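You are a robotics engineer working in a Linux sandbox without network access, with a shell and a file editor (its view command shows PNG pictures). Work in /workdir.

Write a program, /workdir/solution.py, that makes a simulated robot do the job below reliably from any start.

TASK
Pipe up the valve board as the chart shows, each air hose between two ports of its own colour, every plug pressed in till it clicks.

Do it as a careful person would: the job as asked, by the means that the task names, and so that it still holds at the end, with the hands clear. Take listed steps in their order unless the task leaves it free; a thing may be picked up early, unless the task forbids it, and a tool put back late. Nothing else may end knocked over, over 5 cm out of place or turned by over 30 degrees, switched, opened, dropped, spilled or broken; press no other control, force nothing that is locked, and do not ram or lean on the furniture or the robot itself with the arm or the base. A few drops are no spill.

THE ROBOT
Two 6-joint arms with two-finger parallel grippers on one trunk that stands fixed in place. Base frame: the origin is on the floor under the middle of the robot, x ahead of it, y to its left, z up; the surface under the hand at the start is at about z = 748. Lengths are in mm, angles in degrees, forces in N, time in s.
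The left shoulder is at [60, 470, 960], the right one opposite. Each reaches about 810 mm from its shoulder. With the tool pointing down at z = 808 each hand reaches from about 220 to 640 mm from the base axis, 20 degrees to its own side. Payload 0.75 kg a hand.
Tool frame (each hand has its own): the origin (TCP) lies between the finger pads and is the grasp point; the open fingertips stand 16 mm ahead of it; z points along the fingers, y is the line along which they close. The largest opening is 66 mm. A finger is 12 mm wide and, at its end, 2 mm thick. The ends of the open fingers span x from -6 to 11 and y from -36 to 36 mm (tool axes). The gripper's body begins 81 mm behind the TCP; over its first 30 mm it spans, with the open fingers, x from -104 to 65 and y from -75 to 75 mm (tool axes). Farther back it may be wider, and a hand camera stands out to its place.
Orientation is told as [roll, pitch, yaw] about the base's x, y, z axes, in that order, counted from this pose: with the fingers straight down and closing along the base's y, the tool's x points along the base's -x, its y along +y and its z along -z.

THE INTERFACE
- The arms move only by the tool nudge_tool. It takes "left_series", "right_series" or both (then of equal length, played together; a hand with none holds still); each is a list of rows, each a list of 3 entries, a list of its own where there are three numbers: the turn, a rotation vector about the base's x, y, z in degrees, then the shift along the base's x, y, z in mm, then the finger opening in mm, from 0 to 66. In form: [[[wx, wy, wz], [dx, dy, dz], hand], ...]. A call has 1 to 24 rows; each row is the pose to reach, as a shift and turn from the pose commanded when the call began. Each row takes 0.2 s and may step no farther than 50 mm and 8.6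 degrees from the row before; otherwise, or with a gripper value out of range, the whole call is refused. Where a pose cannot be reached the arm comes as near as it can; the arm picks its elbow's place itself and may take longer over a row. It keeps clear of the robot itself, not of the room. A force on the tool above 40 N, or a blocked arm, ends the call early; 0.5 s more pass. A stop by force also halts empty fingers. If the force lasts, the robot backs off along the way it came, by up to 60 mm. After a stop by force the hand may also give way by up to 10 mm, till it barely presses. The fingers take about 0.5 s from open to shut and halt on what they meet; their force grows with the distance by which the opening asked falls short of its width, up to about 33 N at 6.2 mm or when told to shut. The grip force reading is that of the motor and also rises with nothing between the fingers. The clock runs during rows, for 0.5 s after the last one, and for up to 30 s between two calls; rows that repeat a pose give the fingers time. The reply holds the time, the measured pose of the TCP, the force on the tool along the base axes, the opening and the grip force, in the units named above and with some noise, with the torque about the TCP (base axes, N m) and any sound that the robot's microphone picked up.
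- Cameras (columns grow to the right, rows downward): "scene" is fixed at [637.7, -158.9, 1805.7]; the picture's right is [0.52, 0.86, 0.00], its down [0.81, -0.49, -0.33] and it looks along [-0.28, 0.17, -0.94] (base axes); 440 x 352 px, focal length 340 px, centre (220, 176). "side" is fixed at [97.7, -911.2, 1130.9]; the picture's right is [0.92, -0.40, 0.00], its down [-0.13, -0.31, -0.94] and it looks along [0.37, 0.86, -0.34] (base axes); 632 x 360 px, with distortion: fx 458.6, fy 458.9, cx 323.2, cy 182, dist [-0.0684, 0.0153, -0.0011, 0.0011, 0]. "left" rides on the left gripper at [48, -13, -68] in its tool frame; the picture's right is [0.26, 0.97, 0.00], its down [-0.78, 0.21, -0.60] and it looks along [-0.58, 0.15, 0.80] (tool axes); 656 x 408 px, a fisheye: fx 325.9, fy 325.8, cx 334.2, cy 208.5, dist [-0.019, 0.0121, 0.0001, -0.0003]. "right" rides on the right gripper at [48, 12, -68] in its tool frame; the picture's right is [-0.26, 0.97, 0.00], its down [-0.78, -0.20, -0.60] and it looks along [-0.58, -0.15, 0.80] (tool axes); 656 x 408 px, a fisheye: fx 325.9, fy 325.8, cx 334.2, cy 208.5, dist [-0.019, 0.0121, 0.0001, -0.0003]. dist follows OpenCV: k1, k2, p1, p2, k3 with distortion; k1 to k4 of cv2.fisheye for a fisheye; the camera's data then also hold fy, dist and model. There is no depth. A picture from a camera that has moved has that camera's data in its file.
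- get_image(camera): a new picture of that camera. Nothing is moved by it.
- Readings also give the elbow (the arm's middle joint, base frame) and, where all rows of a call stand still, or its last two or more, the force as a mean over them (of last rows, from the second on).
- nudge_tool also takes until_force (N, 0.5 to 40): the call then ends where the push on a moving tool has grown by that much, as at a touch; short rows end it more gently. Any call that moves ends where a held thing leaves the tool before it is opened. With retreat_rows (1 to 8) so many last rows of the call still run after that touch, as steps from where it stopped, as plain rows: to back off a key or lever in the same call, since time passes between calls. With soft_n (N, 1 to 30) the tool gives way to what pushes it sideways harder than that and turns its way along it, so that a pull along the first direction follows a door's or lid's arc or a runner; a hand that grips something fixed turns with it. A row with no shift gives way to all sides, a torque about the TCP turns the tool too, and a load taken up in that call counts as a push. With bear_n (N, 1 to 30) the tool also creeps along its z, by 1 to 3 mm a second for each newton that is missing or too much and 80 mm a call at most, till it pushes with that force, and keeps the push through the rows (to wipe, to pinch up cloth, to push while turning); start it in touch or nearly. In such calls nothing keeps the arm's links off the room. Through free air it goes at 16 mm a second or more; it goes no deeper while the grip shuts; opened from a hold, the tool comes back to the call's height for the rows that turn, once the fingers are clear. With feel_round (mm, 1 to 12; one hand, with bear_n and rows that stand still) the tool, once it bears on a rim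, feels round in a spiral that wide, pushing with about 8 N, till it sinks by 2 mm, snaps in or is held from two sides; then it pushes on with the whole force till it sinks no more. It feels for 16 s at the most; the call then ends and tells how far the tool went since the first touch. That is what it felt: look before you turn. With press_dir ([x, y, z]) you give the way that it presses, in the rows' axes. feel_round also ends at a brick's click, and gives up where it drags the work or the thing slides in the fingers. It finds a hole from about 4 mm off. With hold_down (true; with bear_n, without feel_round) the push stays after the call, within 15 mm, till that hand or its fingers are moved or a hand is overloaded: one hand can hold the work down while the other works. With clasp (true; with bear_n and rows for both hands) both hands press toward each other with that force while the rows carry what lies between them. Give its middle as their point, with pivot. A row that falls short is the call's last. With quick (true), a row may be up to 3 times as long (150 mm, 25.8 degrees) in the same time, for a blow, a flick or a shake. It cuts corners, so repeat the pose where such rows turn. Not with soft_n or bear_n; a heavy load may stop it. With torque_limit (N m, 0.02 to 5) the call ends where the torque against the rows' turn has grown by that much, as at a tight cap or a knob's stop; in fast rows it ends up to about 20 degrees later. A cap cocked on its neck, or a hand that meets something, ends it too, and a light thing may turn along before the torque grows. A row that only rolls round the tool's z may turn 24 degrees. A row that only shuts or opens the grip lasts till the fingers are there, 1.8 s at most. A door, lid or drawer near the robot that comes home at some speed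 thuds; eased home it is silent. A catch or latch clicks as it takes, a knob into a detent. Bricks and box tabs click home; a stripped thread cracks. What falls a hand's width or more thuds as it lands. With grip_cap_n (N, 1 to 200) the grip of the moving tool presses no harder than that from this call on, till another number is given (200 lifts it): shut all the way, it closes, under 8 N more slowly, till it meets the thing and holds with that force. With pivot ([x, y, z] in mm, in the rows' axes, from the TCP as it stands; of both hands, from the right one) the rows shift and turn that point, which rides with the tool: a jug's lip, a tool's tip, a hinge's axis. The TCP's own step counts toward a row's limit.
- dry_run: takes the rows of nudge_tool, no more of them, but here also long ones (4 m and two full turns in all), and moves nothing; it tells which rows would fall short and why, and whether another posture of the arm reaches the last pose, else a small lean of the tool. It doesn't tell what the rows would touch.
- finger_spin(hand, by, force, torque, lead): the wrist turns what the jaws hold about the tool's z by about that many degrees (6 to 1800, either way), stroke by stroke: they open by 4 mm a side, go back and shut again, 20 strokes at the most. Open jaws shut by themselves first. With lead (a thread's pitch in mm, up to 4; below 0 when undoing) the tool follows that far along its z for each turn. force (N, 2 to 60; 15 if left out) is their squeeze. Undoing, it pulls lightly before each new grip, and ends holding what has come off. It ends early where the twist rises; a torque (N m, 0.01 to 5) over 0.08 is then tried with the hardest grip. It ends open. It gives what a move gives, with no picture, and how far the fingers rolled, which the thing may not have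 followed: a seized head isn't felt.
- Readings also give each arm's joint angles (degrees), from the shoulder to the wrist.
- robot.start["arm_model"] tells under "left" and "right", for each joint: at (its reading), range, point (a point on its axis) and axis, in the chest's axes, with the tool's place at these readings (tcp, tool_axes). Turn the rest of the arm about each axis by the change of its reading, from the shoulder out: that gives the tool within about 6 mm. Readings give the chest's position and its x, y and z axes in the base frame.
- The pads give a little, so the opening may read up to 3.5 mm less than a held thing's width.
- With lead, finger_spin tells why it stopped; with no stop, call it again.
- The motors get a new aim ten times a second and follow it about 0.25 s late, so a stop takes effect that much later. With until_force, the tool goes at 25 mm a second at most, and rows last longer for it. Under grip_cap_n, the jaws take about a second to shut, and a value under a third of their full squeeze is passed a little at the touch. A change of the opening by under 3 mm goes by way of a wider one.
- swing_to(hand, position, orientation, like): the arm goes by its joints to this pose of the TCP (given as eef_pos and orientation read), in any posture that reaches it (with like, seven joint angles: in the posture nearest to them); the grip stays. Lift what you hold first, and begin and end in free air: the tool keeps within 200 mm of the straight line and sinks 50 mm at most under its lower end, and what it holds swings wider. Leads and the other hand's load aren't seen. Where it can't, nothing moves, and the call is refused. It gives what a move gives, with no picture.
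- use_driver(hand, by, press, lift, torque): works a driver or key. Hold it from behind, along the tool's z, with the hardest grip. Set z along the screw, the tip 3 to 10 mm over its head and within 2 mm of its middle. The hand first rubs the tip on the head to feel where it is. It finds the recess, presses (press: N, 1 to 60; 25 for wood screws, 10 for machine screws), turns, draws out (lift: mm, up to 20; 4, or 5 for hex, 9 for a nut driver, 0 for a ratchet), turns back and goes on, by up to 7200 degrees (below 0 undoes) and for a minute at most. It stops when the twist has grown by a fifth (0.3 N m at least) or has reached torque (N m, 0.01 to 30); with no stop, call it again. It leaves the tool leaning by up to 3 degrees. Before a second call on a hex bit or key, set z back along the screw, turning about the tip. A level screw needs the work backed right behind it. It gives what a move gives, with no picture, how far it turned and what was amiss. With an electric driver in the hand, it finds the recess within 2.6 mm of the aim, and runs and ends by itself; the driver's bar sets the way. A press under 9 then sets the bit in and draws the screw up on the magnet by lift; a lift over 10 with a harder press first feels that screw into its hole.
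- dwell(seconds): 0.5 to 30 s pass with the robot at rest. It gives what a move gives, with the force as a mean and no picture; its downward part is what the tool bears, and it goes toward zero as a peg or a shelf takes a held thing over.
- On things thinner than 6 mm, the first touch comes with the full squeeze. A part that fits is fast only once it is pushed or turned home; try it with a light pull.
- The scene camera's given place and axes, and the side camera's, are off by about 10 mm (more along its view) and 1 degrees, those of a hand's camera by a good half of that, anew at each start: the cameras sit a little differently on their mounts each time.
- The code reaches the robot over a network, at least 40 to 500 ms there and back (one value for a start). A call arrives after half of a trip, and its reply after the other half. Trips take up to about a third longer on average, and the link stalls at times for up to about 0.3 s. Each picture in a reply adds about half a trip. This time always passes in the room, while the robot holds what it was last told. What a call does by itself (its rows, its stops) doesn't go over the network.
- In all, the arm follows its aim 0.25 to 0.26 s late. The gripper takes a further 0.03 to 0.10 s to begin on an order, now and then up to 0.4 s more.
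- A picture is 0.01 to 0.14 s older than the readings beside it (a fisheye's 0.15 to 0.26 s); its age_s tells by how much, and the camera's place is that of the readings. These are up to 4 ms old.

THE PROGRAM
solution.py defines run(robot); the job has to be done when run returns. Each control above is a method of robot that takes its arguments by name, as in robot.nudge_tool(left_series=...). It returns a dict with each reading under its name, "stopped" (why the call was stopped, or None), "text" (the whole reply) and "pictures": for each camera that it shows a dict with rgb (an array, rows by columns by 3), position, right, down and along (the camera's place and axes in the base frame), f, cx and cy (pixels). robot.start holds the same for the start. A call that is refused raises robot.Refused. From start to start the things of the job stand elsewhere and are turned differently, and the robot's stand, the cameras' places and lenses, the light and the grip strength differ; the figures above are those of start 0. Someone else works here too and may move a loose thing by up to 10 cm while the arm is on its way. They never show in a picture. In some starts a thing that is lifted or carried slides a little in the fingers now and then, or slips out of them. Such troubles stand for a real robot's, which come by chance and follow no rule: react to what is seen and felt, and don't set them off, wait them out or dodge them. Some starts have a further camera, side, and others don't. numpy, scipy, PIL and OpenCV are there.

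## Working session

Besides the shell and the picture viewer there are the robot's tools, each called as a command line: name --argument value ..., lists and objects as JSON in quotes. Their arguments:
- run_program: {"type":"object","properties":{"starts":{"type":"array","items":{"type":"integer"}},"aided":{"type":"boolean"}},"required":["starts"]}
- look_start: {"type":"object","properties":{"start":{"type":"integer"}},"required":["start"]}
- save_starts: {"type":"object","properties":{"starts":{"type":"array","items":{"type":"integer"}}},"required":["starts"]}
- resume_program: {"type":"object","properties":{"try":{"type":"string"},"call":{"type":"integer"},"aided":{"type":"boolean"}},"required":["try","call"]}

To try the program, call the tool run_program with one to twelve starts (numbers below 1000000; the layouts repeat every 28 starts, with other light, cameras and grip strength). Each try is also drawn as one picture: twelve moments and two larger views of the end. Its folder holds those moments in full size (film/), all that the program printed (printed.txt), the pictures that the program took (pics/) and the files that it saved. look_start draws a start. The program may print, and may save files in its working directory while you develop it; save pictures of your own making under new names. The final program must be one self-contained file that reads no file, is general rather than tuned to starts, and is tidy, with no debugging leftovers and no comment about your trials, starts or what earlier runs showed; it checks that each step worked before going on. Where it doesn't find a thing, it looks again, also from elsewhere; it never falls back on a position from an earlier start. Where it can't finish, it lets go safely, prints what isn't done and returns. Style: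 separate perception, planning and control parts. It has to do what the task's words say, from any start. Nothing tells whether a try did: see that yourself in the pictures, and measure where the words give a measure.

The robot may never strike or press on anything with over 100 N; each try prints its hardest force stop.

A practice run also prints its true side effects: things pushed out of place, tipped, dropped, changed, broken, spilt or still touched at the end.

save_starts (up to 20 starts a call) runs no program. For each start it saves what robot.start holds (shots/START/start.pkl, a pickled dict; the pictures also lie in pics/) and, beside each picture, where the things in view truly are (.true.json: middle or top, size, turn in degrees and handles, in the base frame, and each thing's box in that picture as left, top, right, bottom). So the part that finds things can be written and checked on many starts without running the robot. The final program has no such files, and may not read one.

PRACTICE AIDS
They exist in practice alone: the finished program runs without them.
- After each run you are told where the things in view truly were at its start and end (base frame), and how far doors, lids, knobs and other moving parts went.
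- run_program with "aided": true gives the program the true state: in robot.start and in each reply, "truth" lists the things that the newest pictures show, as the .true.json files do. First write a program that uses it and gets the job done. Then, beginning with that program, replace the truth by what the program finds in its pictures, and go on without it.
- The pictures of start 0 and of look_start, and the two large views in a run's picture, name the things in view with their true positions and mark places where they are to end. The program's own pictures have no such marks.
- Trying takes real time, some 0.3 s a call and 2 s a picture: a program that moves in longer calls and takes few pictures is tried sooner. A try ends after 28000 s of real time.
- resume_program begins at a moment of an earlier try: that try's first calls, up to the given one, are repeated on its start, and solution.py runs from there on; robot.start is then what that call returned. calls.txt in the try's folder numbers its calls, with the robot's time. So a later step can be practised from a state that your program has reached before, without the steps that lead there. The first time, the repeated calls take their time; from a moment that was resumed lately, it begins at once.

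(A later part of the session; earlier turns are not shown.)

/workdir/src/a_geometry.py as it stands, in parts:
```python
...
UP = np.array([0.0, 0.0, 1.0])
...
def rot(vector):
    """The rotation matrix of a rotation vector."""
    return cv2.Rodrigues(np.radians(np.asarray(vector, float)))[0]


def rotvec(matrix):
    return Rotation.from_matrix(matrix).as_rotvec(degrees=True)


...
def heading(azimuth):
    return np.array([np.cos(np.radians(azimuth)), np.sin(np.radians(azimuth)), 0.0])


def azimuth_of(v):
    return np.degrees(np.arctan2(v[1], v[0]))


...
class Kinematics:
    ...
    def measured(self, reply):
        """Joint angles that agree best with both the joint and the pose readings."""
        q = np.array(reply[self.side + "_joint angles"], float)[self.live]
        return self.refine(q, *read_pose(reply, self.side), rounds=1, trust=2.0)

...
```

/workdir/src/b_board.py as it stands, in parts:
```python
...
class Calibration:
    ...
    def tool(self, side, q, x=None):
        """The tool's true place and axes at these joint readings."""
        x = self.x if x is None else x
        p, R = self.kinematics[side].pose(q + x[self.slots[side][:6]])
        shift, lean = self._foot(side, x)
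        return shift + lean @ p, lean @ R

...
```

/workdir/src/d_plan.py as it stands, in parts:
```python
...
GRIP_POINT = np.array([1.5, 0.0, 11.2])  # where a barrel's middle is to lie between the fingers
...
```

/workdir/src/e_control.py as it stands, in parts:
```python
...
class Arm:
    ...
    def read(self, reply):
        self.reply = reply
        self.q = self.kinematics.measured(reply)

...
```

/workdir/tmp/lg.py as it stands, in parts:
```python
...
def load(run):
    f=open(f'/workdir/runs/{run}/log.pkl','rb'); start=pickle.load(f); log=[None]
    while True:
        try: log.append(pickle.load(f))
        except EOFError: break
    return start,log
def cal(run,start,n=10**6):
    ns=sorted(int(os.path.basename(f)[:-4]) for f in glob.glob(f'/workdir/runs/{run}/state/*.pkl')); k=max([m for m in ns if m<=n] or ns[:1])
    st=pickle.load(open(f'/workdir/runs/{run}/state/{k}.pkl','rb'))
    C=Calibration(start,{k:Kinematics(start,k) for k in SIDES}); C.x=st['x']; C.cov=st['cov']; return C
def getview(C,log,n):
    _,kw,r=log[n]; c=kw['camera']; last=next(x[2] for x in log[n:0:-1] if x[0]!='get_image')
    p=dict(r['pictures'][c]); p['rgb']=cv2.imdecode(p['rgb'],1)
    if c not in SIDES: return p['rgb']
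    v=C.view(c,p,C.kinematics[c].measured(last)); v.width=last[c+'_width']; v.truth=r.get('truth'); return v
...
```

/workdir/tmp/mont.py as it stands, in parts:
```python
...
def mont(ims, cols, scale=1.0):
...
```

```bash
cd /workdir; cat > tmp/L <<'E'
#!/bin/bash
# L run from to [exclude]
awk -v a=${2:-0} -v b=${3:-99999} '{ if (match($0,/^\[[0-9]+ /)) n=substr($0,2,RLENGTH-2)+0; if (n>=a && n<=b) print }' /workdir/runs/$1/log.txt | grep -v " ports [0-9]\|^  File\|^    \|Traceback\|^$\|${4:-zzzz}" | sed 's/  */ /g; s/np.float64//g; s/\[ /[/g; s/ \]/]/g' | cut -c1-${W:-170}
E
chmod +x tmp/L; tmp/L 010_start7 74 200 lying; for s in 0 2 14; do echo == $s; tmp/L 010_start$s 54 200 lying; done
```

```text
[78 154s] hold [0.15 0.29 12.99] [55.79 0.46] tip [23.3 0.41 28.74] score 0.37 w 12.6
[78 154s] hover 1B -80 ports ['1B', '2A', '2B', '3B', 'CLAMP A', 'CLAMP B', 'SHUTTLE B'] local [-0.07 -0.14 -0.11] q [33.87 51.22 66.83 70.83 39.41 -95.8]
[80 157s] reach miss [-0.47 0.49 -0.01] [0.62 -0.37 -0.42]
[81 158s] try 0 0 tip [0.06 -0.15 -0.81]
[82 159s] push 4 tip [-0.41 0.28 -3.42] F [8.2, -6.2, 5.7] w 12.6 
[83 160s] push 7 tip [-0.81 1.58 -6.42] F [-2.6, 0.7, 10.4] w 12.6 
[84 162s] push 11 tip [0.07 0.08 -9.05] F [9.8, -7.9, 11.2] w 12.6 
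[85 163s] TEXT ['heard: snap']
[85 163s] push 14 tip [-0.2 0.53 -12.08] F [-0.5, -2.2, 16.4] w 12.6 heard: snap
[86 164s] push -6 tip [0.26 0.68 -8.67] F [-10.4, 5.8, -9.7] w 12.6 
[87 165s] push 0 tip [0.45 0.39 -8.64] F [15.1, -9.7, -3.0] w 12.6 
[91 172s] seat right SHUTTLE B [(0.27657365741045414, 10), (0.750499022732423, 0), (1.429522772657558, -10)]
[97 183s] hold [1.75 -0.47 11.49] [54.28 -1.53] tip [24.48 -0.91 27.84] score 0.37 w 11.3
[97 183s] hover SHUTTLE B 10 ports ['P', '1A', '2A', '2B', 'DOOR B', 'CLAMP A', 'CLAMP B', 'SHUTTLE A', 'SHUTTLE B'] local [0.05 0.19 -0.12] q [70.26 22.29 124.92 -91.44 
[99 186s] reach miss [0.45 -0.08 -2.02] [-0.2 -0.01 -0.11]
[100 187s] try 0 0 tip [0.25 0.21 -0.59]
[101 188s] push 4 tip [-1.03 -0.65 -2.33] F [1.8, 1.8, 6.2] w 11.3 
[102 189s] push 7 tip [-0.8 -0.51 -5.3] F [2.5, 6.4, 7.2] w 11.3 
[103 190s] push 11 tip [0.16 -0.04 -7.58] F [5.4, 8.4, 12.9] w 11.3 
[104 191s] TEXT ['heard: snap']
[104 191s] push 14 tip [-0.01 -0.23 -11.21] F [8.1, 10.6, 11.6] w 11.3 heard: snap
[105 192s] push -6 tip [-0.46 0.26 -10.73] F [0.1, -4.2, -10.9] w 11.3 
[106 193s] push 0 tip [-0.25 -0.06 -10.25] F [3.6, 1.2, -1.1] w 11.3 
[120 222s] pick 28.496551655688744 [473.12 -315.32 750.69] ((1.0824218683474596), array([-0.01, 0.03, -1.]), 55.0)
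[122 230s] sight [472.63 -315.75 750.07] [-0.58 0.82 0.02] moved [-0.49 -0.43 -0.62] score 0.69 truth ([-3.5, -1.6, -0.2], 92)
[123 232s] reach miss [-0.65 0.03 -0.06] [-0.65 0.03 -0.06]
[124 233s] at plug [1.1 3.14 7.99] F [5.1 -0.2 4.] [-12.1 -1.8 5.5]
[125 235s] closed 12.2 32.8
[126 235s] hold [-0.01 -1.36 9.76] [54.9 -1.19] tip [22.9 -1.7 25.85] score 0.49 w 12.2
[128 239s] TEXT ['heard: thud']
[132 250s] hanging [444.3 -74.32 1038.41] [-0.18 -0.15 -0.97] score 0.83 rel [82.83 45.35 -173.28] truth ([-3.7, 3.6, 0.3], 14)
[136 255s] sight [440.58 -67.17 1038.5] [-0.24 -0.15 -0.96] moved [-4.04 7.95 0.48] score 0.74 truth ([0.6, -3.4, 0.1], 14)
[137 255s] sight [440.56 -67.27 1038.33] [-0.25 -0.15 -0.96] moved [-0.02 -0.1 -0.17] score 0.78 truth ([0.7, -3.4, 0.3], 14)
[137 255s] grasp -78.93699067198291 2.75455952802496
[139 260s] sight [440.32 -67.19 1038.58] [-0.16 -0.16 -0.97] moved [-0.24 0.08 0.25] score 0.72 truth ([0.2, -3.4, 0.2], 14)
[140 262s] reach miss [0.84 -0.25 0.94] [0.84 -0.25 0.94]
[141 264s] closed 11.9 33.5
[142 264s] hold [2.1 0.34 9.39] [56.06 -0.11] tip [25.33 0.31 25.02] score 0.36 w 11.9
[145 267s] seat right 3A [(0.0, 90), (0.0625, 80), (0.0625, 100)]
[150 273s] hold [0.57 -0.6 8.69] [55.39 -0.61] tip [23.62 -0.77 24.6] score 0.33 w 12.1
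[150 273s] hover 3A 90 ports ['P', '2B', '3A', '3B', 'DOOR B', 'CLAMP A', 'REGULATOR', 'SHUTTLE A'] local [0.95 0.63 0.05] q [18.18 44.98 79.82 68.65 58.06 -112.98]
[152 276s] reach miss [0.55 0.36 -0.62] [1.28 0.24 1.84]
[153 277s] try 0 0 tip [-1.3 -0.37 -0.32]
[154 278s] push 4 tip [-0.08 -1.4 -3.09] F [0.0, -0.2, 6.5] w 12.1 
[155 279s] push 7 tip [-0. -1.15 -6.24] F [8.7, 1.7, 10.7] w 12.1 
[156 280s] push 11 tip [-0.2 -0.18 -7.77] F [13.8, 6.5, 13.3] w 12.1 
[157 281s] TEXT ['heard: snap']
[157 281s] push 14 tip [-0.22 -1.56 -12.06] F [7.6, 5.4, 14.8] w 11.7 heard: snap
[158 282s] push -6 tip [-0.23 -1.39 -10.75] F [-1.0, -0.1, -12.2] w 11.3 
[159 283s] push 0 tip [-0.14 -1.52 -10.54] F [-8.2, -3.5, -0.9] w 11.2 
[163 290s] seat left CLAMP A [(6.904942934047504, -30), (7.500928012587646, -80), (7.552588908282146, -20)]
[168 299s] hold [2.37 0.17 8.85] [56.61 -0.59] tip [25.75 0.01 24.26] score 0.57 w 11.8
[168 299s] hover CLAMP A -30 ports ['P', '1A', '2A', '3B', 'CLAMP A', 'CLAMP B'] local [-0.09 0.21 0.03] q [65.56 46.93 75.62 -75.78 28.71 95.32]
[170 301s] reach miss [-0.97 -2.28 0.83] [-0.47 -1.56 1.79]
[171 302s] try 0 0 tip [1.36 -0.17 0.39]
[172 304s] push 4 tip [1.3 -0.13 0.12] F [2.3, -7.7, 7.5] w 11.8 
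[173 305s] push 7 tip [1.1 -0.06 -0.03] F [3.7, -8.8, 9.2] w 11.8 
[176 308s] reach miss [0.87 -1.64 0.14] [0.55 -1.65 1.15]
[177 309s] try 2 0 tip [0.27 -0.21 0.5]
[178 310s] push 4 tip [0.31 -0.54 0.16] F [0.0, 0.1, 8.9] w 11.6 
[179 311s] push 7 tip [0.26 -0.6 0.16] F [-0.2, -1.1, 12.8] w 11.6 
[182 314s] reach miss [-1.08 -0.81 0.3] [-0.97 -0.69 -0.21]
[183 315s] try -2 0 tip [1.24 0.51 0.12]
[184 316s] push 4 tip [-0.84 0.26 -2.37] F [2.4, -6.0, 6.1] w 11.7 
[185 317s] push 7 tip [-1.65 0.65 -5.52] F [4.1, -1.2, 8.3] w 11.5 
[186 318s] push 11 tip [-0.29 -0.21 -6.65] F [9.1, -16.0, 9.5] w 11.5 
[187 320s] push 14 tip [-0.92 0.46 -7.86] F [5.3, -5.6, 14.2] w 11.5 
[188 320s] push 17 tip [-2.04 0.8 -9.1] F [9.8, -15.2, 14.4] w 11.2 
[189 322s] push 20 tip [-2.48 0.9 -9.94] F [8.0, -16.9, 17.9] w 11.2 
[190 323s] push 23 tip [-2.32 0.74 -10.62] F [8.7, -12.7, 21.4] w 11.1 
[191 324s] push -6 tip [1.74 -1.27 -4.3] F [-7.9, 15.4, -7.2] w 11.1 
<run_path>.Trouble: the plug didn't click into CLAMP A
[191 324s] END cpu 27
== 0
<run_path>.Trouble: no yellow plug hangs there
[56 129s] END cpu 16
== 2
[54 125s] hanging [324.91 29.79 1038.5] [0. 0.04 -1.] score 0.77 rel [-36.44 -91.28 -178.36] truth ([3.1, 2.9, 0.5], 14)
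[58 129s] sight [324.41 30.25 1038.28] [0.1 0.07 -0.99] moved [-0.41 0.79 -0.26] score 0.70 truth ([3.7, 2.1, 0.7], 14)
[59 129s] sight [324.45 29.95 1038.14] [0.12 0.04 -0.99] moved [0.04 -0.3 -0.13] score 0.69 truth ([3.5, 2.7, 0.8], 14)
[59 129s] grasp 91.49434640315565 1.634486717234065
[61 132s] sight [324.94 28.92 1038.99] [0.02 0.11 -0.99] moved [0.49 -1.03 0.85] score 0.64 truth ([3.9, 3.1, -0.1], 14)
[62 135s] reach miss [-0.49 -0.44 -1.2] [-0.49 -0.44 -1.2]
[63 136s] closed 0.0 25.6
<run_path>.Trouble: the right hand missed the red hose
[64 138s] END cpu 14
== 14
[55 136s] hanging [327.76 29.58 1031.98] [-0.05 0.09 -0.99] score 0.69 rel [-32.12 -91.57 -183.19] truth ([-1.3, -2.4, -0.0], 14)
[59 141s] sight [326.5 28. 1032.24] [0.06 0.13 -0.99] moved [-1.08 -0.71 0.25] score 0.68 truth ([-1.0, -1.1, -0.3], 14)
[60 141s] sight [326.72 27.59 1032.37] [0.05 0.15 -0.99] moved [0.22 -0.4 0.13] score 0.76 truth ([-1.2, -0.9, -0.5], 14)
[60 141s] grasp 84.57852324610344 1.5386782310104916
[62 145s] sight [327.17 26.42 1032.45] [0. 0.17 -0.99] moved [0.45 -1.18 0.08] score 0.77 truth ([-1.2, 0.0, -0.6], 14)
[63 148s] reach miss [0.45 0.13 1.27] [0.45 0.13 1.27]
[64 149s] closed 0.0 25.4
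<run_path>.Trouble: the right hand missed the red hose
[65 152s] END cpu 15
```

```bash
cd /workdir && python3 - <<'E'
import cv2,glob,sys
sys.path.insert(0,'/workdir/tmp'); from mont import mont
cv2.imwrite('/workdir/tmp/a.png',mont([cv2.imread(f'/workdir/runs/010_start{s}/film.png')[600:] for s in (7,12,4)],1))
E
```

```text
(no output)
```

View /workdir/tmp/a.png

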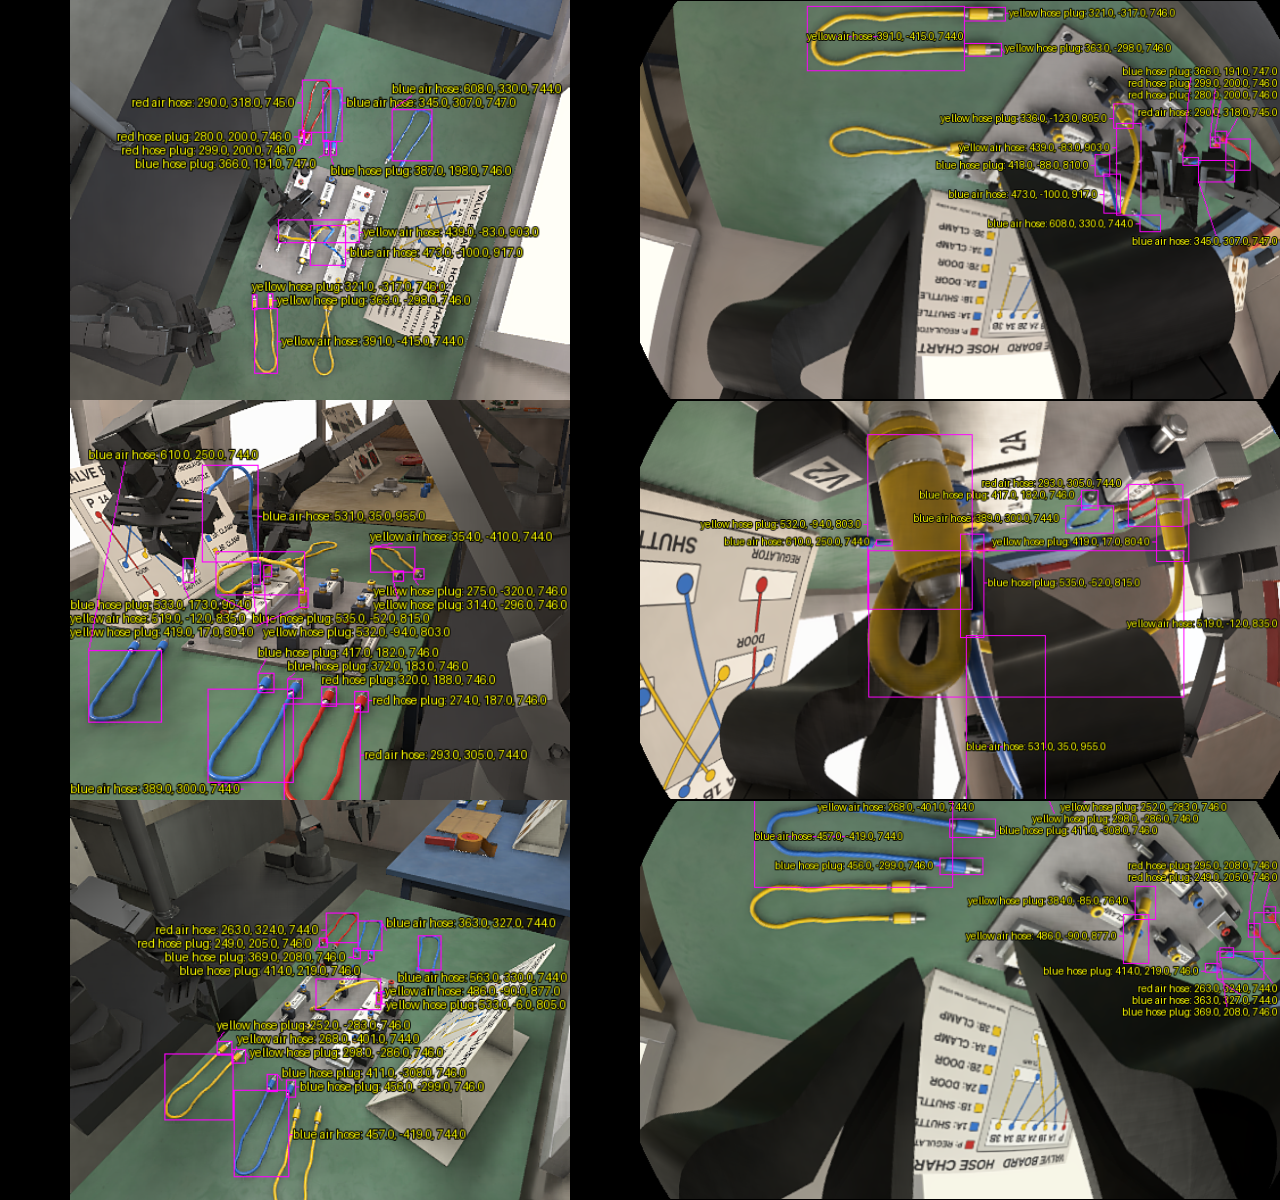

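```bash
cd /workdir && tmp/L 010_start4 74 200 'lying\|reach miss' ; echo; tmp/L 010_start12 74 175 'lying\|reach miss\|sight\|push 4\|push 0'; R=runs/010_start14/pics; ls $R | grep png | tail -8;  python3 - <<'E'
import cv2,glob,sys
sys.path.insert(0,'/workdir/tmp'); from mont import mont
a=cv2.imread('/workdir/runs/010_start14/film.png')[600:]
b=mont([cv2.imread(sorted(glob.glob('/workdir/runs/010_start14/pics/*right.png'))[-1]),cv2.imread(sorted(glob.glob('/workdir/runs/010_start0/pics/*right.png'))[-2])],2)
cv2.imwrite('/workdir/tmp/a.png',mont([a,b,cv2.imread('/workdir/runs/010_start2/film.png')[600:]],1))
E
```

```text
[74 156s] hold [0.66 -0.17 11.18] [55.32 1.23] tip [23.69 0.17 27.11] score 0.47 w 12.6
[74 156s] hover 1B -80 ports ['1B', '2A', '2B', 'CLAMP A', 'CLAMP B'] local [-0.36 -0.17 -0.06] q [34.94 51.73 66.28 67.58 38.71 -86.78]
[77 160s] try 0 0 tip [0.19 0.18 -0.68]
[78 161s] push 4 tip [-0.1 1.14 -3.51] F [-3.6, -0.1, 6.5] w 12.7 
[79 162s] push 7 tip [-0.25 1.78 -6.4] F [-2.3, 0.1, 11.1] w 12.6 
[80 164s] push 11 tip [0.09 0.05 -7.52] F [3.5, -4.6, 12.9] w 12.6 
[81 165s] TEXT ['heard: snap']
[81 165s] push 14 tip [-0.2 0.58 -11.39] F [11.1, -8.8, 14.2] w 12.6 heard: snap
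[82 166s] push -6 tip [0.1 0.02 -9.94] F [10.5, -6.1, -14.0] w 12.6 
[83 167s] push 0 tip [0.18 0.07 -9.82] F [5.1, -4.8, -3.6] w 12.6 
[87 175s] seat right SHUTTLE B [(0.25588297794814535, 10), (0.5713073628679002, 0), (1.0174775155776623, -10)]
[93 186s] hold [-2.47 0.49 15.64] [55.47 -1.76] tip [20.59 0. 31.51] score 0.32 w 11.0
[93 186s] hover SHUTTLE B 10 ports ['P', '1A', '2A', '3A', '3B', 'DOOR B', 'CLAMP A', 'CLAMP B', 'SHUTTLE A', 'SHUTTLE B'] local [-0.28 -0.48 -0.44] q [73.27 22.05 126.61
[96 191s] try 0 0 tip [0.09 0.18 -0.47]
[97 192s] push 4 tip [-1.21 -0.53 -2.18] F [1.0, 0.1, 5.4] w 11.0 
[98 193s] push 7 tip [-2.49 -1.07 -5.8] F [1.4, 0.8, 8.7] w 11.1 
[99 194s] push 11 tip [-0.63 0.09 -7.31] F [3.8, 5.7, 14.1] w 11.0 
[100 195s] push 14 tip [-1.19 -0.15 -7.85] F [2.9, 4.0, 16.8] w 11.0 
[101 196s] push 17 tip [-1.43 -0.12 -8.22] F [1.6, 5.0, 21.0] w 11.0 
[102 198s] push 20 tip [-2.34 -0.93 -9.62] F [0.7, -2.1, 21.3] w 11.1 
[103 199s] push 23 tip [-2.47 -0.57 -10.5] F [0.0, 2.2, 23.7] w 11.1 
[104 200s] push -6 tip [1.28 0.62 -6.43] F [-0.1, -1.8, -10.3] w 11.0 
[105 201s] push 0 tip [1.33 0.71 -6.27] F [2.5, 7.3, -5.9] w 11.0 
<run_path>.Trouble: something holds the right arm back
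[109 210s] END cpu 19

[75 146s] hold [0.37 -0.19 10.89] [55.22 2.72] tip [23.36 0.57 26.85] score 0.34 w 11.4
[75 146s] hover 2B 80 ports ['P', '1A', '1B', '2A', '2B', '3A', 'DOOR A', 'DOOR B', 'REGULATOR'] local [-0.37 0.37 0.13] q [23.96 41.88 86.08 78.38 42.24 -113.12]
[78 149s] try 0 0 tip [0.69 1.41 -0.09]
[80 151s] push 7 tip [0.52 1.09 -0.54] F [-0.6, 0.4, 12.3] w 11.4 
[84 156s] try 2 0 tip [-0.09 1.32 -0.19]
[86 158s] push 7 tip [-0.12 1.1 -0.61] F [-5.2, -0.8, 12.9] w 11.2 
[90 162s] try -2 0 tip [-0.53 0.52 -1.18]
[92 164s] push 7 tip [-0.74 0.09 -6.49] F [7.9, 4.2, 7.6] w 11.1 
[93 165s] push 11 tip [0.03 -0.41 -8.02] F [4.4, 5.0, 13.3] w 11.0 
[94 166s] push 14 tip [-0.23 -0.36 -9.98] F [5.7, 6.3, 14.3] w 11.0 
[95 167s] TEXT ['heard: snap']
[95 167s] push 17 tip [-0.11 -0.14 -12.04] F [8.3, 8.2, 15.9] w 11.0 heard: snap
[96 168s] push -6 tip [0.02 -0.03 -10.54] F [-8.8, -4.7, -11.7] w 11.0 
[101 176s] seat left DOOR B [(0.792291426287253, -10), (1.0857471576704139, -20), (1.429878231174818, -80)]
[107 185s] hold [0.32 -0.79 9.21] [55.73 0.61] tip [23.46 -0.62 24.97] score 0.28 w 12.7
[107 185s] hover DOOR B -10 ports ['P', '1A', '2A', '3A', '3B', 'DOOR A', 'DOOR B', 'CLAMP A'] local [-0.04 -0.13 0.13] q [66.07 38.27 93.27 -77.6 42.37 117.02]
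[110 188s] try 0 0 tip [0.64 -0.6 1.21]
[112 190s] push 7 tip [0.71 -0.66 0.98] F [2.8, 1.1, 11.1] w 12.7 
[116 195s] try 2 0 tip [0.77 -1.27 1.3]
[118 197s] push 7 tip [0.64 -0.96 1.01] F [4.5, -9.5, 11.8] w 12.7 
[122 200s] try -2 0 tip [-0.26 -1.51 0.]
[124 202s] push 7 tip [-0.67 -0.49 -4.89] F [4.6, -7.8, 8.2] w 12.7 
[125 203s] push 11 tip [-0.18 -0.01 -7.05] F [2.8, -3.1, 13.1] w 12.7 
[126 204s] TEXT ['heard: snap']
[126 204s] push 14 tip [-1.46 0.71 -10.93] F [3.0, -4.2, 13.5] w 12.7 heard: snap
[127 206s] push -6 tip [-1.55 0.41 -10.18] F [-4.6, 8.9, -11.8] w 12.7 
[142 235s] pick -2.3088866501355643 [455.14 -297.54 748.55] ((1.1951927138785678), array([-0. , 0.06, -1.]), 55.0)
[146 246s] at plug [0.77 0.02 11.66] F [3.2 -0.8 4.2] [-8.1 -0.9 5.5]
[147 247s] closed 12.7 33.2
[148 247s] hold [0.79 -0.34 12.19] [54.82 0.9] tip [23.67 -0.09 28.32] score 0.46 w 12.7
[154 263s] hanging [437.01 -60.73 1040.54] [-0.2 -0.12 -0.97] score 0.81 rel [74.87 58.84 -174.49] truth ([6.8, -4.2, 0.2], 13)
[159 268s] grasp -79.0296788049948 2.803531743489336
[163 277s] closed 11.9 33.0
[164 277s] hold [1.35 -0.38 8.66] [54.88 -0.39] tip [24.26 -0.49 24.76] score 0.37 w 11.9
[167 279s] seat right 2A [(5.115014660543082, 90), (18.741143968278436, 20), (19.024534866755225, 10)]
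[172 285s] hold [1.21 1.69 11.1] [54.42 2.58] tip [23.97 2.42 27.39] score 0.08 w 12.7
[172 285s] hover 2A 90 ports ['P', '1A', '1B', 'REGULATOR'] local [-0.42 0.54 -0.4] q [26.88 49.1 69.81 69.2 50.74 -105.3]
[175 290s] try 0 0 tip [5.3 2.07 6.74]
058_left.png
065_left.png
073_right.png
074_scene.png
075_side.png
077_right.png
078_right.png
081_right.png
```

View /workdir/tmp/a.png

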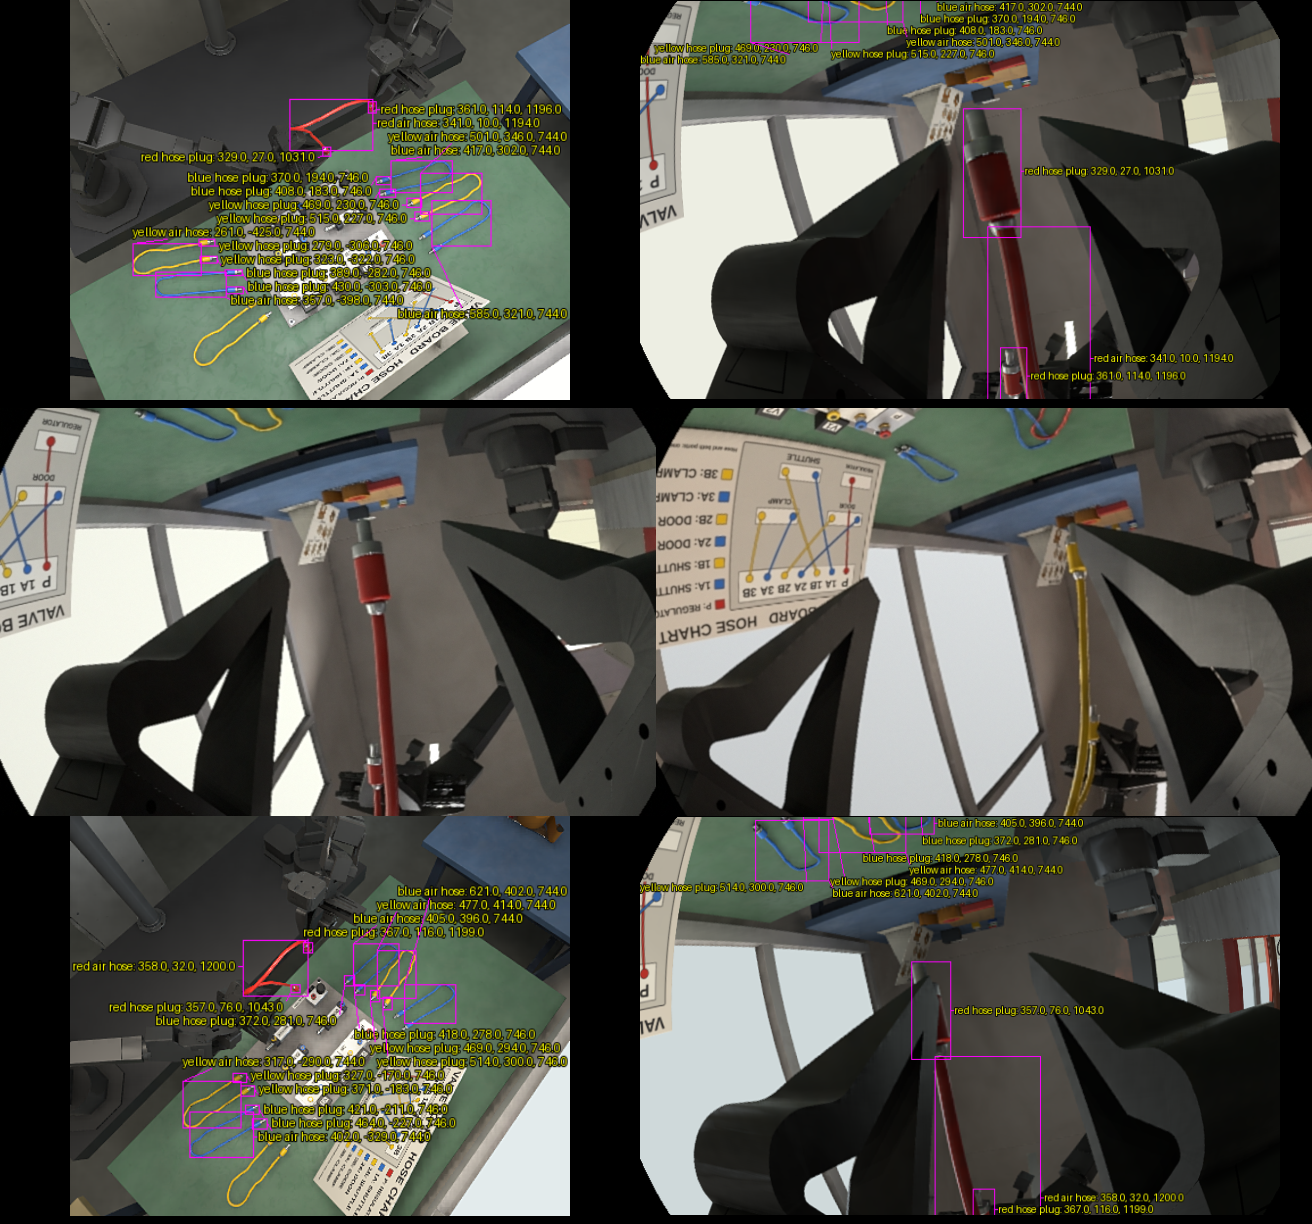

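```bash
cd /workdir && cat > tmp/t9.py <<'E'
exec(open('/workdir/tmp/lg.py').read())
ims=[]
for s,ns in ((7,(78,97,150,168)),(4,(74,93)),(12,(75,107))):
    run=f'010_start{s}'; start,log=load(run)
    for n in ns:
        C=cal(run,start,n); v=getview(C,log,n); p,R=v.tool
        t=min([t for t in v.truth if 'plug' in t['name']],key=lambda t:np.linalg.norm(t['centre']-p))
        print(s,n,v.side,{k:t[k] for k in t if k not in('box','name')},'in tool',(t['centre']-p)@R,'el %.1f az %.0f'%(-np.degrees(np.arcsin(R[2,2])),azimuth_of(R[:,2])),'roll %.1f'%np.degrees(R[2,1]))
        if (s,n) in((7,97),(7,168),(4,93),(12,107)): ims.append(v.rgb[20:260,200:520,::-1])
a=mont(ims,4)
b=[]
for s in (7,12):
    start,log=load(f'010_start{s}'); ns=[n for n in range(1,len(log)) if log[n][0]=='get_image' and log[n][1]['camera']=='side']
    print(ns)
    n=ns[4]; b.append(cv2.imdecode(log[n][2]['pictures']['side']['rgb'],1)[...,::-1]); print([(t['name'],t['centre']) for t in log[n][2]['truth'] if 'air' in t['name'] and t['centre'][2]>760])
cv2.imwrite('/workdir/tmp/a.png',mont([a,mont(b,2)],1))
E
python3 tmp/t9.py
```

```text
7 78 left {'centre': [531.0, -7.0, 828.0], 'size': [14.0, 12.0, 38.0], 'yaw': 130.0, 'tilt': 3, 'foot_top_z': [809.0, 847.0]} in tool [ 4.69 -0.36 20.48] el 34.9 az -81 roll -1.1
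7 97 right {'centre': [336.0, -123.0, 831.0], 'size': [14.0, 12.0, 38.0], 'yaw': 12.0, 'tilt': 3, 'foot_top_z': [811.0, 850.0]} in tool [ 8.79 -2.13 15.77] el 35.1 az 11 roll 2.0
7 150 right {'centre': [531.0, -138.0, 829.0], 'size': [14.0, 12.0, 38.0], 'yaw': 107.0, 'tilt': 1, 'foot_top_z': [810.0, 848.0]} in tool [ 8.55  0.75 12.34] el 35.0 az 91 roll 0.8
7 168 left {'centre': [421.0, -87.0, 828.0], 'size': [14.0, 12.0, 38.0], 'yaw': -165.0, 'tilt': 2, 'foot_top_z': [809.0, 848.0]} in tool [ 8.53 -2.47 16.43] el 33.9 az -30 roll 0.3
4 74 left {'centre': [532.0, -6.0, 828.0], 'size': [14.0, 12.0, 38.0], 'yaw': 132.0, 'tilt': 1, 'foot_top_z': [809.0, 847.0]} in tool [10.45  4.36 14.98] el 34.8 az -80 roll -0.2
4 93 right {'centre': [336.0, -124.0, 828.0], 'size': [14.0, 12.0, 38.0], 'yaw': 124.0, 'tilt': 4, 'foot_top_z': [809.0, 848.0]} in tool [ 3.22  0.39 26.43] el 34.7 az 10 roll -0.1
12 75 right {'centre': [533.0, -97.0, 827.0], 'size': [14.0, 12.0, 38.0], 'yaw': 89.0, 'tilt': 1, 'foot_top_z': [808.0, 846.0]} in tool [ 8.4  -4.39 18.06] el 35.1 az 80 roll -0.3
12 107 left {'centre': [417.0, 17.0, 828.0], 'size': [14.0, 12.0, 38.0], 'yaw': -159.0, 'tilt': 3, 'foot_top_z': [808.0, 848.0]} in tool [ 5.67  0.47 21.37] el 35.1 az -10 roll 0.2
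[58, 73, 76, 95, 112, 134, 145, 148, 166]
[('yellow air hose', [421.0, -54.0, 900.0])]
[58, 70, 73, 105, 134, 156, 167, 170]
[('yellow air hose', [470.0, -51.0, 914.0])]
```

View /workdir/tmp/a.png

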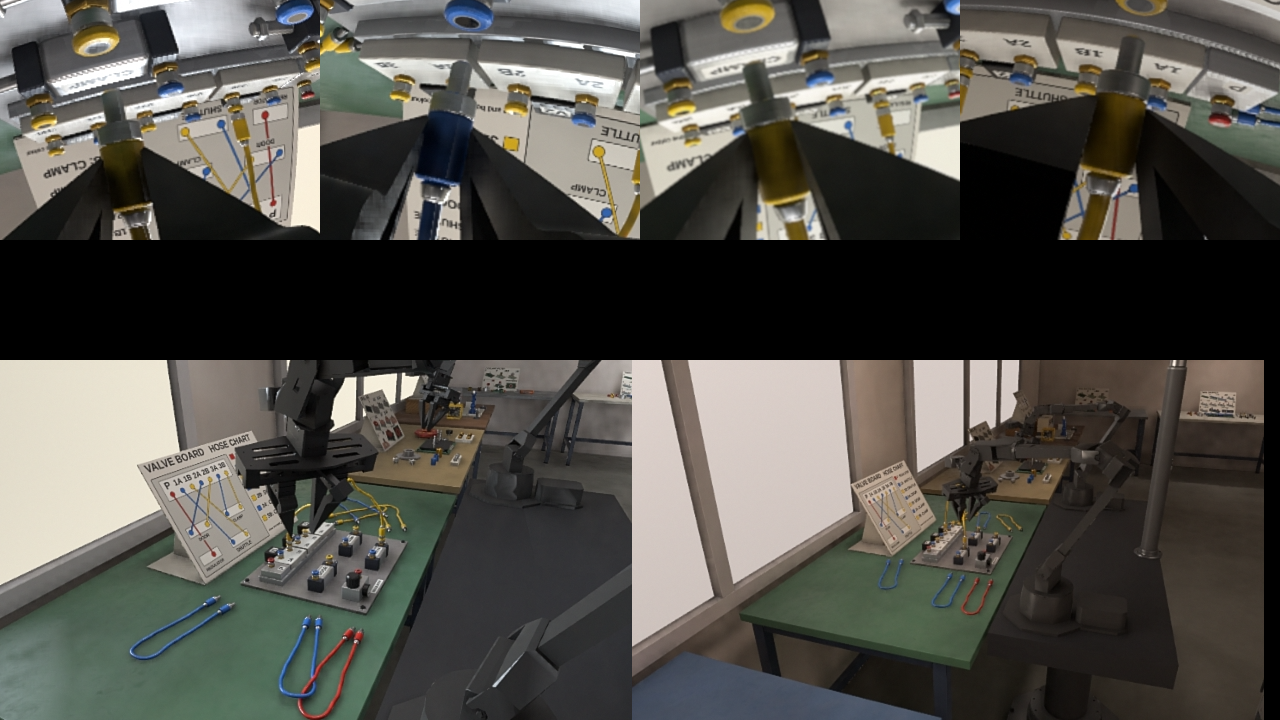

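```bash
cd /workdir && cat > tmp/t10.py <<'E'
exec(open('/workdir/tmp/lg.py').read())
for s,side,a,b in ((7,'left',81,87),(7,'right',100,106),(7,'left',183,191),(4,'right',96,105),(12,'right',90,96),(12,'left',122,127)):
    run=f'010_start{s}'; start,log=load(run); C=cal(run,start,a); K=C.kinematics[side]
    q0=K.measured(log[a][2]); p0,R0=C.tool(side,q0); az=azimuth_of(R0[:,2]); F=np.array([heading(az),heading(az+90),UP]); print(s,side,'az %.0f'%az,q0.round(0))
    cp,cR=np.zeros(3),np.eye(3)
    for n in range(a+1,b+1):
        _,kw,r=log[n]; w,d,_=kw[side+'_series'][-1]; cp=cp+d; cR=rot(w)@cR
        q=K.measured(r); p,R=C.tool(side,q)
        print('  ',n,'grip',(F@(p+R@GRIP_POINT-p0-R0@GRIP_POINT)).round(1),'rot',(F@rotvec(R@R0.T)).round(1),'cmd',(F@cp).round(1),(F@rotvec(cR)).round(1),'F',(F@r[side+'_contact_force']).round(0),'T',(F@r[side+'_torque']).round(1),'dq',(q-q0).round(1),'snap' in r['text'] or '')
E
python3 tmp/t10.py | sed 's/  */ /g; s/\[ /[/g; s/ \]/]/g'
```

```text
7 left az -80 [34. 53. 68. 74. 38. -100.]
 82 grip [-0.5 -0.4 -2.6] rot [-0. 0. 0.1] cmd [-4.7 -6.4 -16.2] [-1.1 1.7 -0.4] F [8. 7. 6.] T [0.3 -0.1 0.1] dq [0. 0.1 0.3 0.5 -0.2 -0.5] 
 83 grip [-1.7 -0.5 -5.6] rot [-0.1 0.4 0.1] cmd [-6.8 -7.9 -26.4] [-1.4 2.4 -0.5] F [-1. -2. 10.] T [0.2 -0.2 0.2] dq [-0. 0.3 0.3 0.2 -0.2 -0.4] 
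 84 grip [-1.8 -0.5 -8.2] rot [0. 0.2 -0.1] cmd [-11.3 -10.7 -39.3] [-1.8 3.4 -0.5] F [9. 8. 11.] T [-0. -0.3 -0.2] dq [-0.1 0.6 0.4 0.9 -0.2 -1.4] 
 85 grip [-2.3 -0.6 -11.3] rot [-0.1 0.2 0.2] cmd [-13.6 -12.6 -49.3] [-2.2 4. -0.6] F [2. -1. 16.] T [0. -0.4 0.] dq [-0.1 0.9 0.6 1.3 -0.5 -1.7] True
 86 grip [-2.6 -0.2 -7.9] rot [0. -0.2 -0.4] cmd [6. 4. 38.2] [2.4 -3.3 -0.] F [-7. -9. -10.] T [0.2 0.4 0.1] dq [-0.3 0.7 0.4 1.4 0.3 -2.2] 
 87 grip [-2.3 -0. -7.8] rot [-0.1 -0.3 -0.2] cmd [-0.4 -1.3 5.9] [0.6 -0.5 -0.2] F [12. 13. -3.] T [-0.1 -0. -0.4] dq [-0.3 0.7 0.4 1.7 0.2 -2.2] 
7 right az 11 [70. 25. 124. -92. 46. 140.]
 101 grip [-1.3 -0.5 -1.7] rot [-0.2 0.3 0.1] cmd [-4.7 -5.4 -6.9] [-0.9 1.1 -0.2] F [2. 1. 6.] T [-0. -0.4 -0.2] dq [0.1 0.1 0.1 0.2 -0.2 -0.2] 
 102 grip [-1.1 -0.5 -4.7] rot [-0.1 0.2 0.2] cmd [-6. -7. -11.9] [-1.2 1.5 -0.3] F [4. 6. 7.] T [-0.1 -0.3 -0.2] dq [0. 0.6 0.2 -0.8 -0.2 1.] 
 103 grip [-0.9 -0.8 -7.] rot [0.4 0.2 -0.] cmd [-8.7 -9.4 -19.] [-1.6 2.1 -0.4] F [7. 7. 13.] T [0.1 -0.1 -0.] dq [-0. 1. 0.3 -1.4 -0.2 2.2] 
 104 grip [-1.2 -0.8 -10.6] rot [0. 0.1 0.4] cmd [-10.1 -11.1 -24.4] [-1.9 2.5 -0.5] F [10. 9. 12.] T [0.2 -0.3 -0.1] dq [-0. 1.6 0.4 -2.3 -0.1 2.8] True
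 105 grip [-1.5 -0.3 -10.1] rot [0.1 0. 0.2] cmd [3.9 6.1 12.7] [1.9 -2.1 0.2] F [-1. -4. -11.] T [0.1 0.5 0.3] dq [0.1 1.6 0.3 -2. -0. 2.8] 
 106 grip [-1.4 -0.6 -9.7] rot [0. -0. 0.] cmd [-1.1 -0.1 -3.1] [0.4 -0.4 -0.] F [4. 1. -1.] T [0.1 0.1 0.] dq [0.2 1.6 0.2 -1.7 0.2 2.5] 
7 left az -30 [66. 48. 76. -81. 29. 102.]
 184 grip [-1.5 -1.4 -2.5] rot [0.3 0.4 -0.6] cmd [-5.9 4.6 -14.6] [0.6 1.8 0.1] F [5. -4. 6.] T [0.1 -0.3 0.2] dq [0.1 0.1 0.1 0.2 -0.4 -0.6] 
 185 grip [-2.3 -1.4 -5.7] rot [0.1 0.5 -0.4] cmd [-8.2 5.8 -24.3] [0.9 2.5 0.2] F [4. 1. 8.] T [-0.2 -0.3 -0.3] dq [0.1 0.3 0.2 -0.1 -0.4 0.1] 
 186 grip [-2.6 -1.7 -6.8] rot [-0. 0.2 -0.5] cmd [-13.2 7.5 -36.9] [1.2 3.5 0.2] F [16. -9. 10.] T [-0.1 -0.4 0.1] dq [0.2 0.4 0.5 -1.5 -0.5 1.6] 
 187 grip [-3.4 -1.4 -8.] rot [0. 0.4 -0.5] cmd [-15.7 9.1 -45.1] [1.5 4.2 0.3] F [7. -2. 14.] T [-0.2 -0.5 -0.2] dq [0.2 0.5 0.6 -1.2 -0.5 1.4] 
 188 grip [-4.5 -1.8 -9.2] rot [0.2 0.5 -0.6] cmd [-18.3 10.8 -53.3] [1.8 4.9 0.4] F [16. -8. 14.] T [-0.1 -0.4 0.] dq [0.3 0.5 0.8 -1.5 -0.4 1.6] 
 189 grip [-4.9 -1.9 -10.1] rot [0.2 0.5 -0.7] cmd [-21. 12.5 -61.5] [2.1 5.6 0.5] F [15. -11. 18.] T [0. -0.4 0.3] dq [0.3 0.5 0.9 -1.7 -0.6 1.8] 
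 190 grip [-4.8 -1.7 -10.8] rot [-0.2 0.4 -0.5] cmd [-23.7 14.3 -69.2] [2.4 6.3 0.6] F [14. -7. 21.] T [-0.3 -0.2 -0.1] dq [0.2 0.6 1. -2.1 -0.6 2.6] 
 191 grip [-0.4 -1.6 -4.4] rot [0.2 0.1 -0.2] cmd [6.9 -4.6 37.8] [-2. -3.6 -0.1] F [-14. 9. -7.] T [-0. 0.4 -0.3] dq [0.1 0.6 -0.3 -0.2 0. 0.2] 
4 right az 11 [73. 24. 127. -94. 44. 146.]
 97 grip [-1.2 -0.5 -1.7] rot [0.1 0.4 -0.] cmd [-3.3 -3.8 -5.2] [-0.7 0.9 -0.2] F [1. -0. 5.] T [-0. -0.3 -0.] dq [0. 0. 0.2 0.1 -0.3 0.1] 
 98 grip [-2.4 -0.7 -5.3] rot [-0. 0.7 -0.] cmd [-4.6 -5.6 -10.] [-1. 1.3 -0.3] F [2. 1. 9.] T [0.2 -0.1 0.2] dq [0.1 0.5 0.2 0. -0.4 0.5] 
 99 grip [-3.3 -0.7 -6.8] rot [0.4 0.3 -0.1] cmd [-9. -8.6 -17.6] [-1.4 1.9 -0.4] F [5. 5. 14.] T [0.1 0.1 0.1] dq [0.3 0.9 0.5 -1. -0. 2.2] 
 100 grip [-3.9 -0.9 -7.4] rot [0.4 0.2 -0.1] cmd [-10.4 -10.4 -22.1] [-1.7 2.3 -0.5] F [4. 3. 17.] T [0.1 0.1 0.1] dq [0.4 1. 0.5 -1. 0.1 2.4] 
 101 grip [-4.1 -0.8 -7.7] rot [0.5 0.1 0.1] cmd [-11.7 -12.1 -25.7] [-2. 2.7 -0.6] F [3. 5. 21.] T [0. -0.3 -0.] dq [0.4 1. 0.7 -1.4 0.1 2.8] 
 102 grip [-5. -1.2 -9.1] rot [-0.2 0.5 0.5] cmd [-13.1 -13.8 -29.] [-2.3 3.1 -0.7] F [0. -2. 21.] T [-0.1 -0.8 0.] dq [0.5 1.1 0.7 -1.1 -0.1 1.9] 
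 103 grip [-5. -1. -10.] rot [0.1 0.6 0.3] cmd [-14.5 -15.7 -33.3] [-2.6 3.5 -0.8] F [0. 2. 24.] T [-0.1 -0.7 -0.2] dq [0.4 1.2 0.7 -1.2 -0.3 2.4] 
 104 grip [-1.5 -0.4 -6.] rot [0.1 -0.3 0.] cmd [2.9 7.6 13.1] [2.1 -2. 0.1] F [-0. -2. -10.] T [0.1 0.5 0.1] dq [0.3 1.1 0.3 -1.3 0.5 2.1] 
 105 grip [-1.5 -0.3 -5.8] rot [-0.1 -0.3 0.1] cmd [-1.8 1.1 1.8] [0.6 -0.4 -0.1] F [4. 7. -6.] T [-0.1 -0.5 -0.1] dq [0.3 1.1 0.2 -1.2 0.5 1.8] 
12 right az 79 [24. 43. 86. 82. 41. -118.]
 91 grip [-0.3 0.2 -2.2] rot [-0. 0.1 0.] cmd [-3.4 5. -11.8] [0.8 1.4 0.2] F [3. -4. 8.] T [0.1 -0.2 0.3] dq [0. 0.2 0. 0.1 -0.1 -0.3] 
 92 grip [-0.3 0.2 -5.3] rot [-0.2 0.3 -0.1] cmd [-5.1 6.9 -20.1] [1.1 1.9 0.3] F [6. -7. 8.] T [0. -0.3 0.3] dq [0.1 0.5 0.1 0.4 -0.4 -0.8] 
 93 grip [-0.7 0.2 -6.8] rot [-0.3 0.3 -0.1] cmd [-7.6 10.3 -31.3] [1.6 2.7 0.5] F [6. -3. 13.] T [-0.2 -0.1 -0.1] dq [0.1 0.6 0.3 0.8 -0.6 -1.3] 
 94 grip [-0.7 0.3 -8.8] rot [-0.1 0.4 -0.4] cmd [-9.5 12.4 -38.8] [2. 3.3 0.6] F [7. -4. 14.] T [0. -0.6 0.] dq [0.1 0.8 0.3 0.9 -0.8 -1.2] 
 95 grip [-0.6 0.3 -10.9] rot [-0.1 0.1 -0.6] cmd [-11.5 14.5 -46.6] [2.4 3.9 0.7] F [10. -7. 16.] T [-0.2 -0.5 0.1] dq [0.1 1. 0.5 2. -0.9 -2.2] True
 96 grip [-0.3 0.2 -9.4] rot [-0.3 0.4 -0.] cmd [7.8 -6.6 31.3] [-2.8 -2.8 -0.] F [-6. 8. -12.] T [-0. 0.3 -0.2] dq [0.1 1. 0. 0.7 -0.6 -1.3] 
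12 left az -11 [66. 40. 93. -81. 42. 121.]
 123 grip [0. 0.8 -2.] rot [-0.1 -0. 0.2] cmd [-4.8 6.7 -11.1] [1.1 1.4 0.3] F [5. -6. 6.] T [0.1 -0.3 0.3] dq [-0. 0.2 0.1 -0.3 0.1 0.6] 
 124 grip [-0.6 0.9 -4.9] rot [0.1 0.1 0.1] cmd [-6.5 8.7 -18.4] [1.5 1.9 0.4] F [6. -7. 8.] T [-0. -0.4 0.2] dq [0. 0.5 0.1 -0.5 0. 0.8] 
 125 grip [-0.8 0.8 -7.1] rot [0.2 -0. -0.] cmd [-9.5 10.7 -28.5] [2. 2.7 0.6] F [3. -3. 13.] T [-0. -0.4 -0.2] dq [0.1 0.8 0.2 -1. 0. 1.2] 
 126 grip [-2. 1.2 -10.9] rot [0.3 0.3 0.] cmd [-11.3 12.8 -35.9] [2.3 3.2 0.7] F [4. -4. 14.] T [-0. -0.4 -0.1] dq [0.1 1.2 0.2 -0.9 -0. 1.4] True
 127 grip [-2.1 1. -10.2] rot [0.2 0.3 0.2] cmd [6.1 -6.4 26.8] [-2.3 -2.6 0.1] F [-6. 8. -12.] T [-0.1 0.3 -0.4] dq [0.2 1.1 0. -0.5 0.1 1.2] 
```

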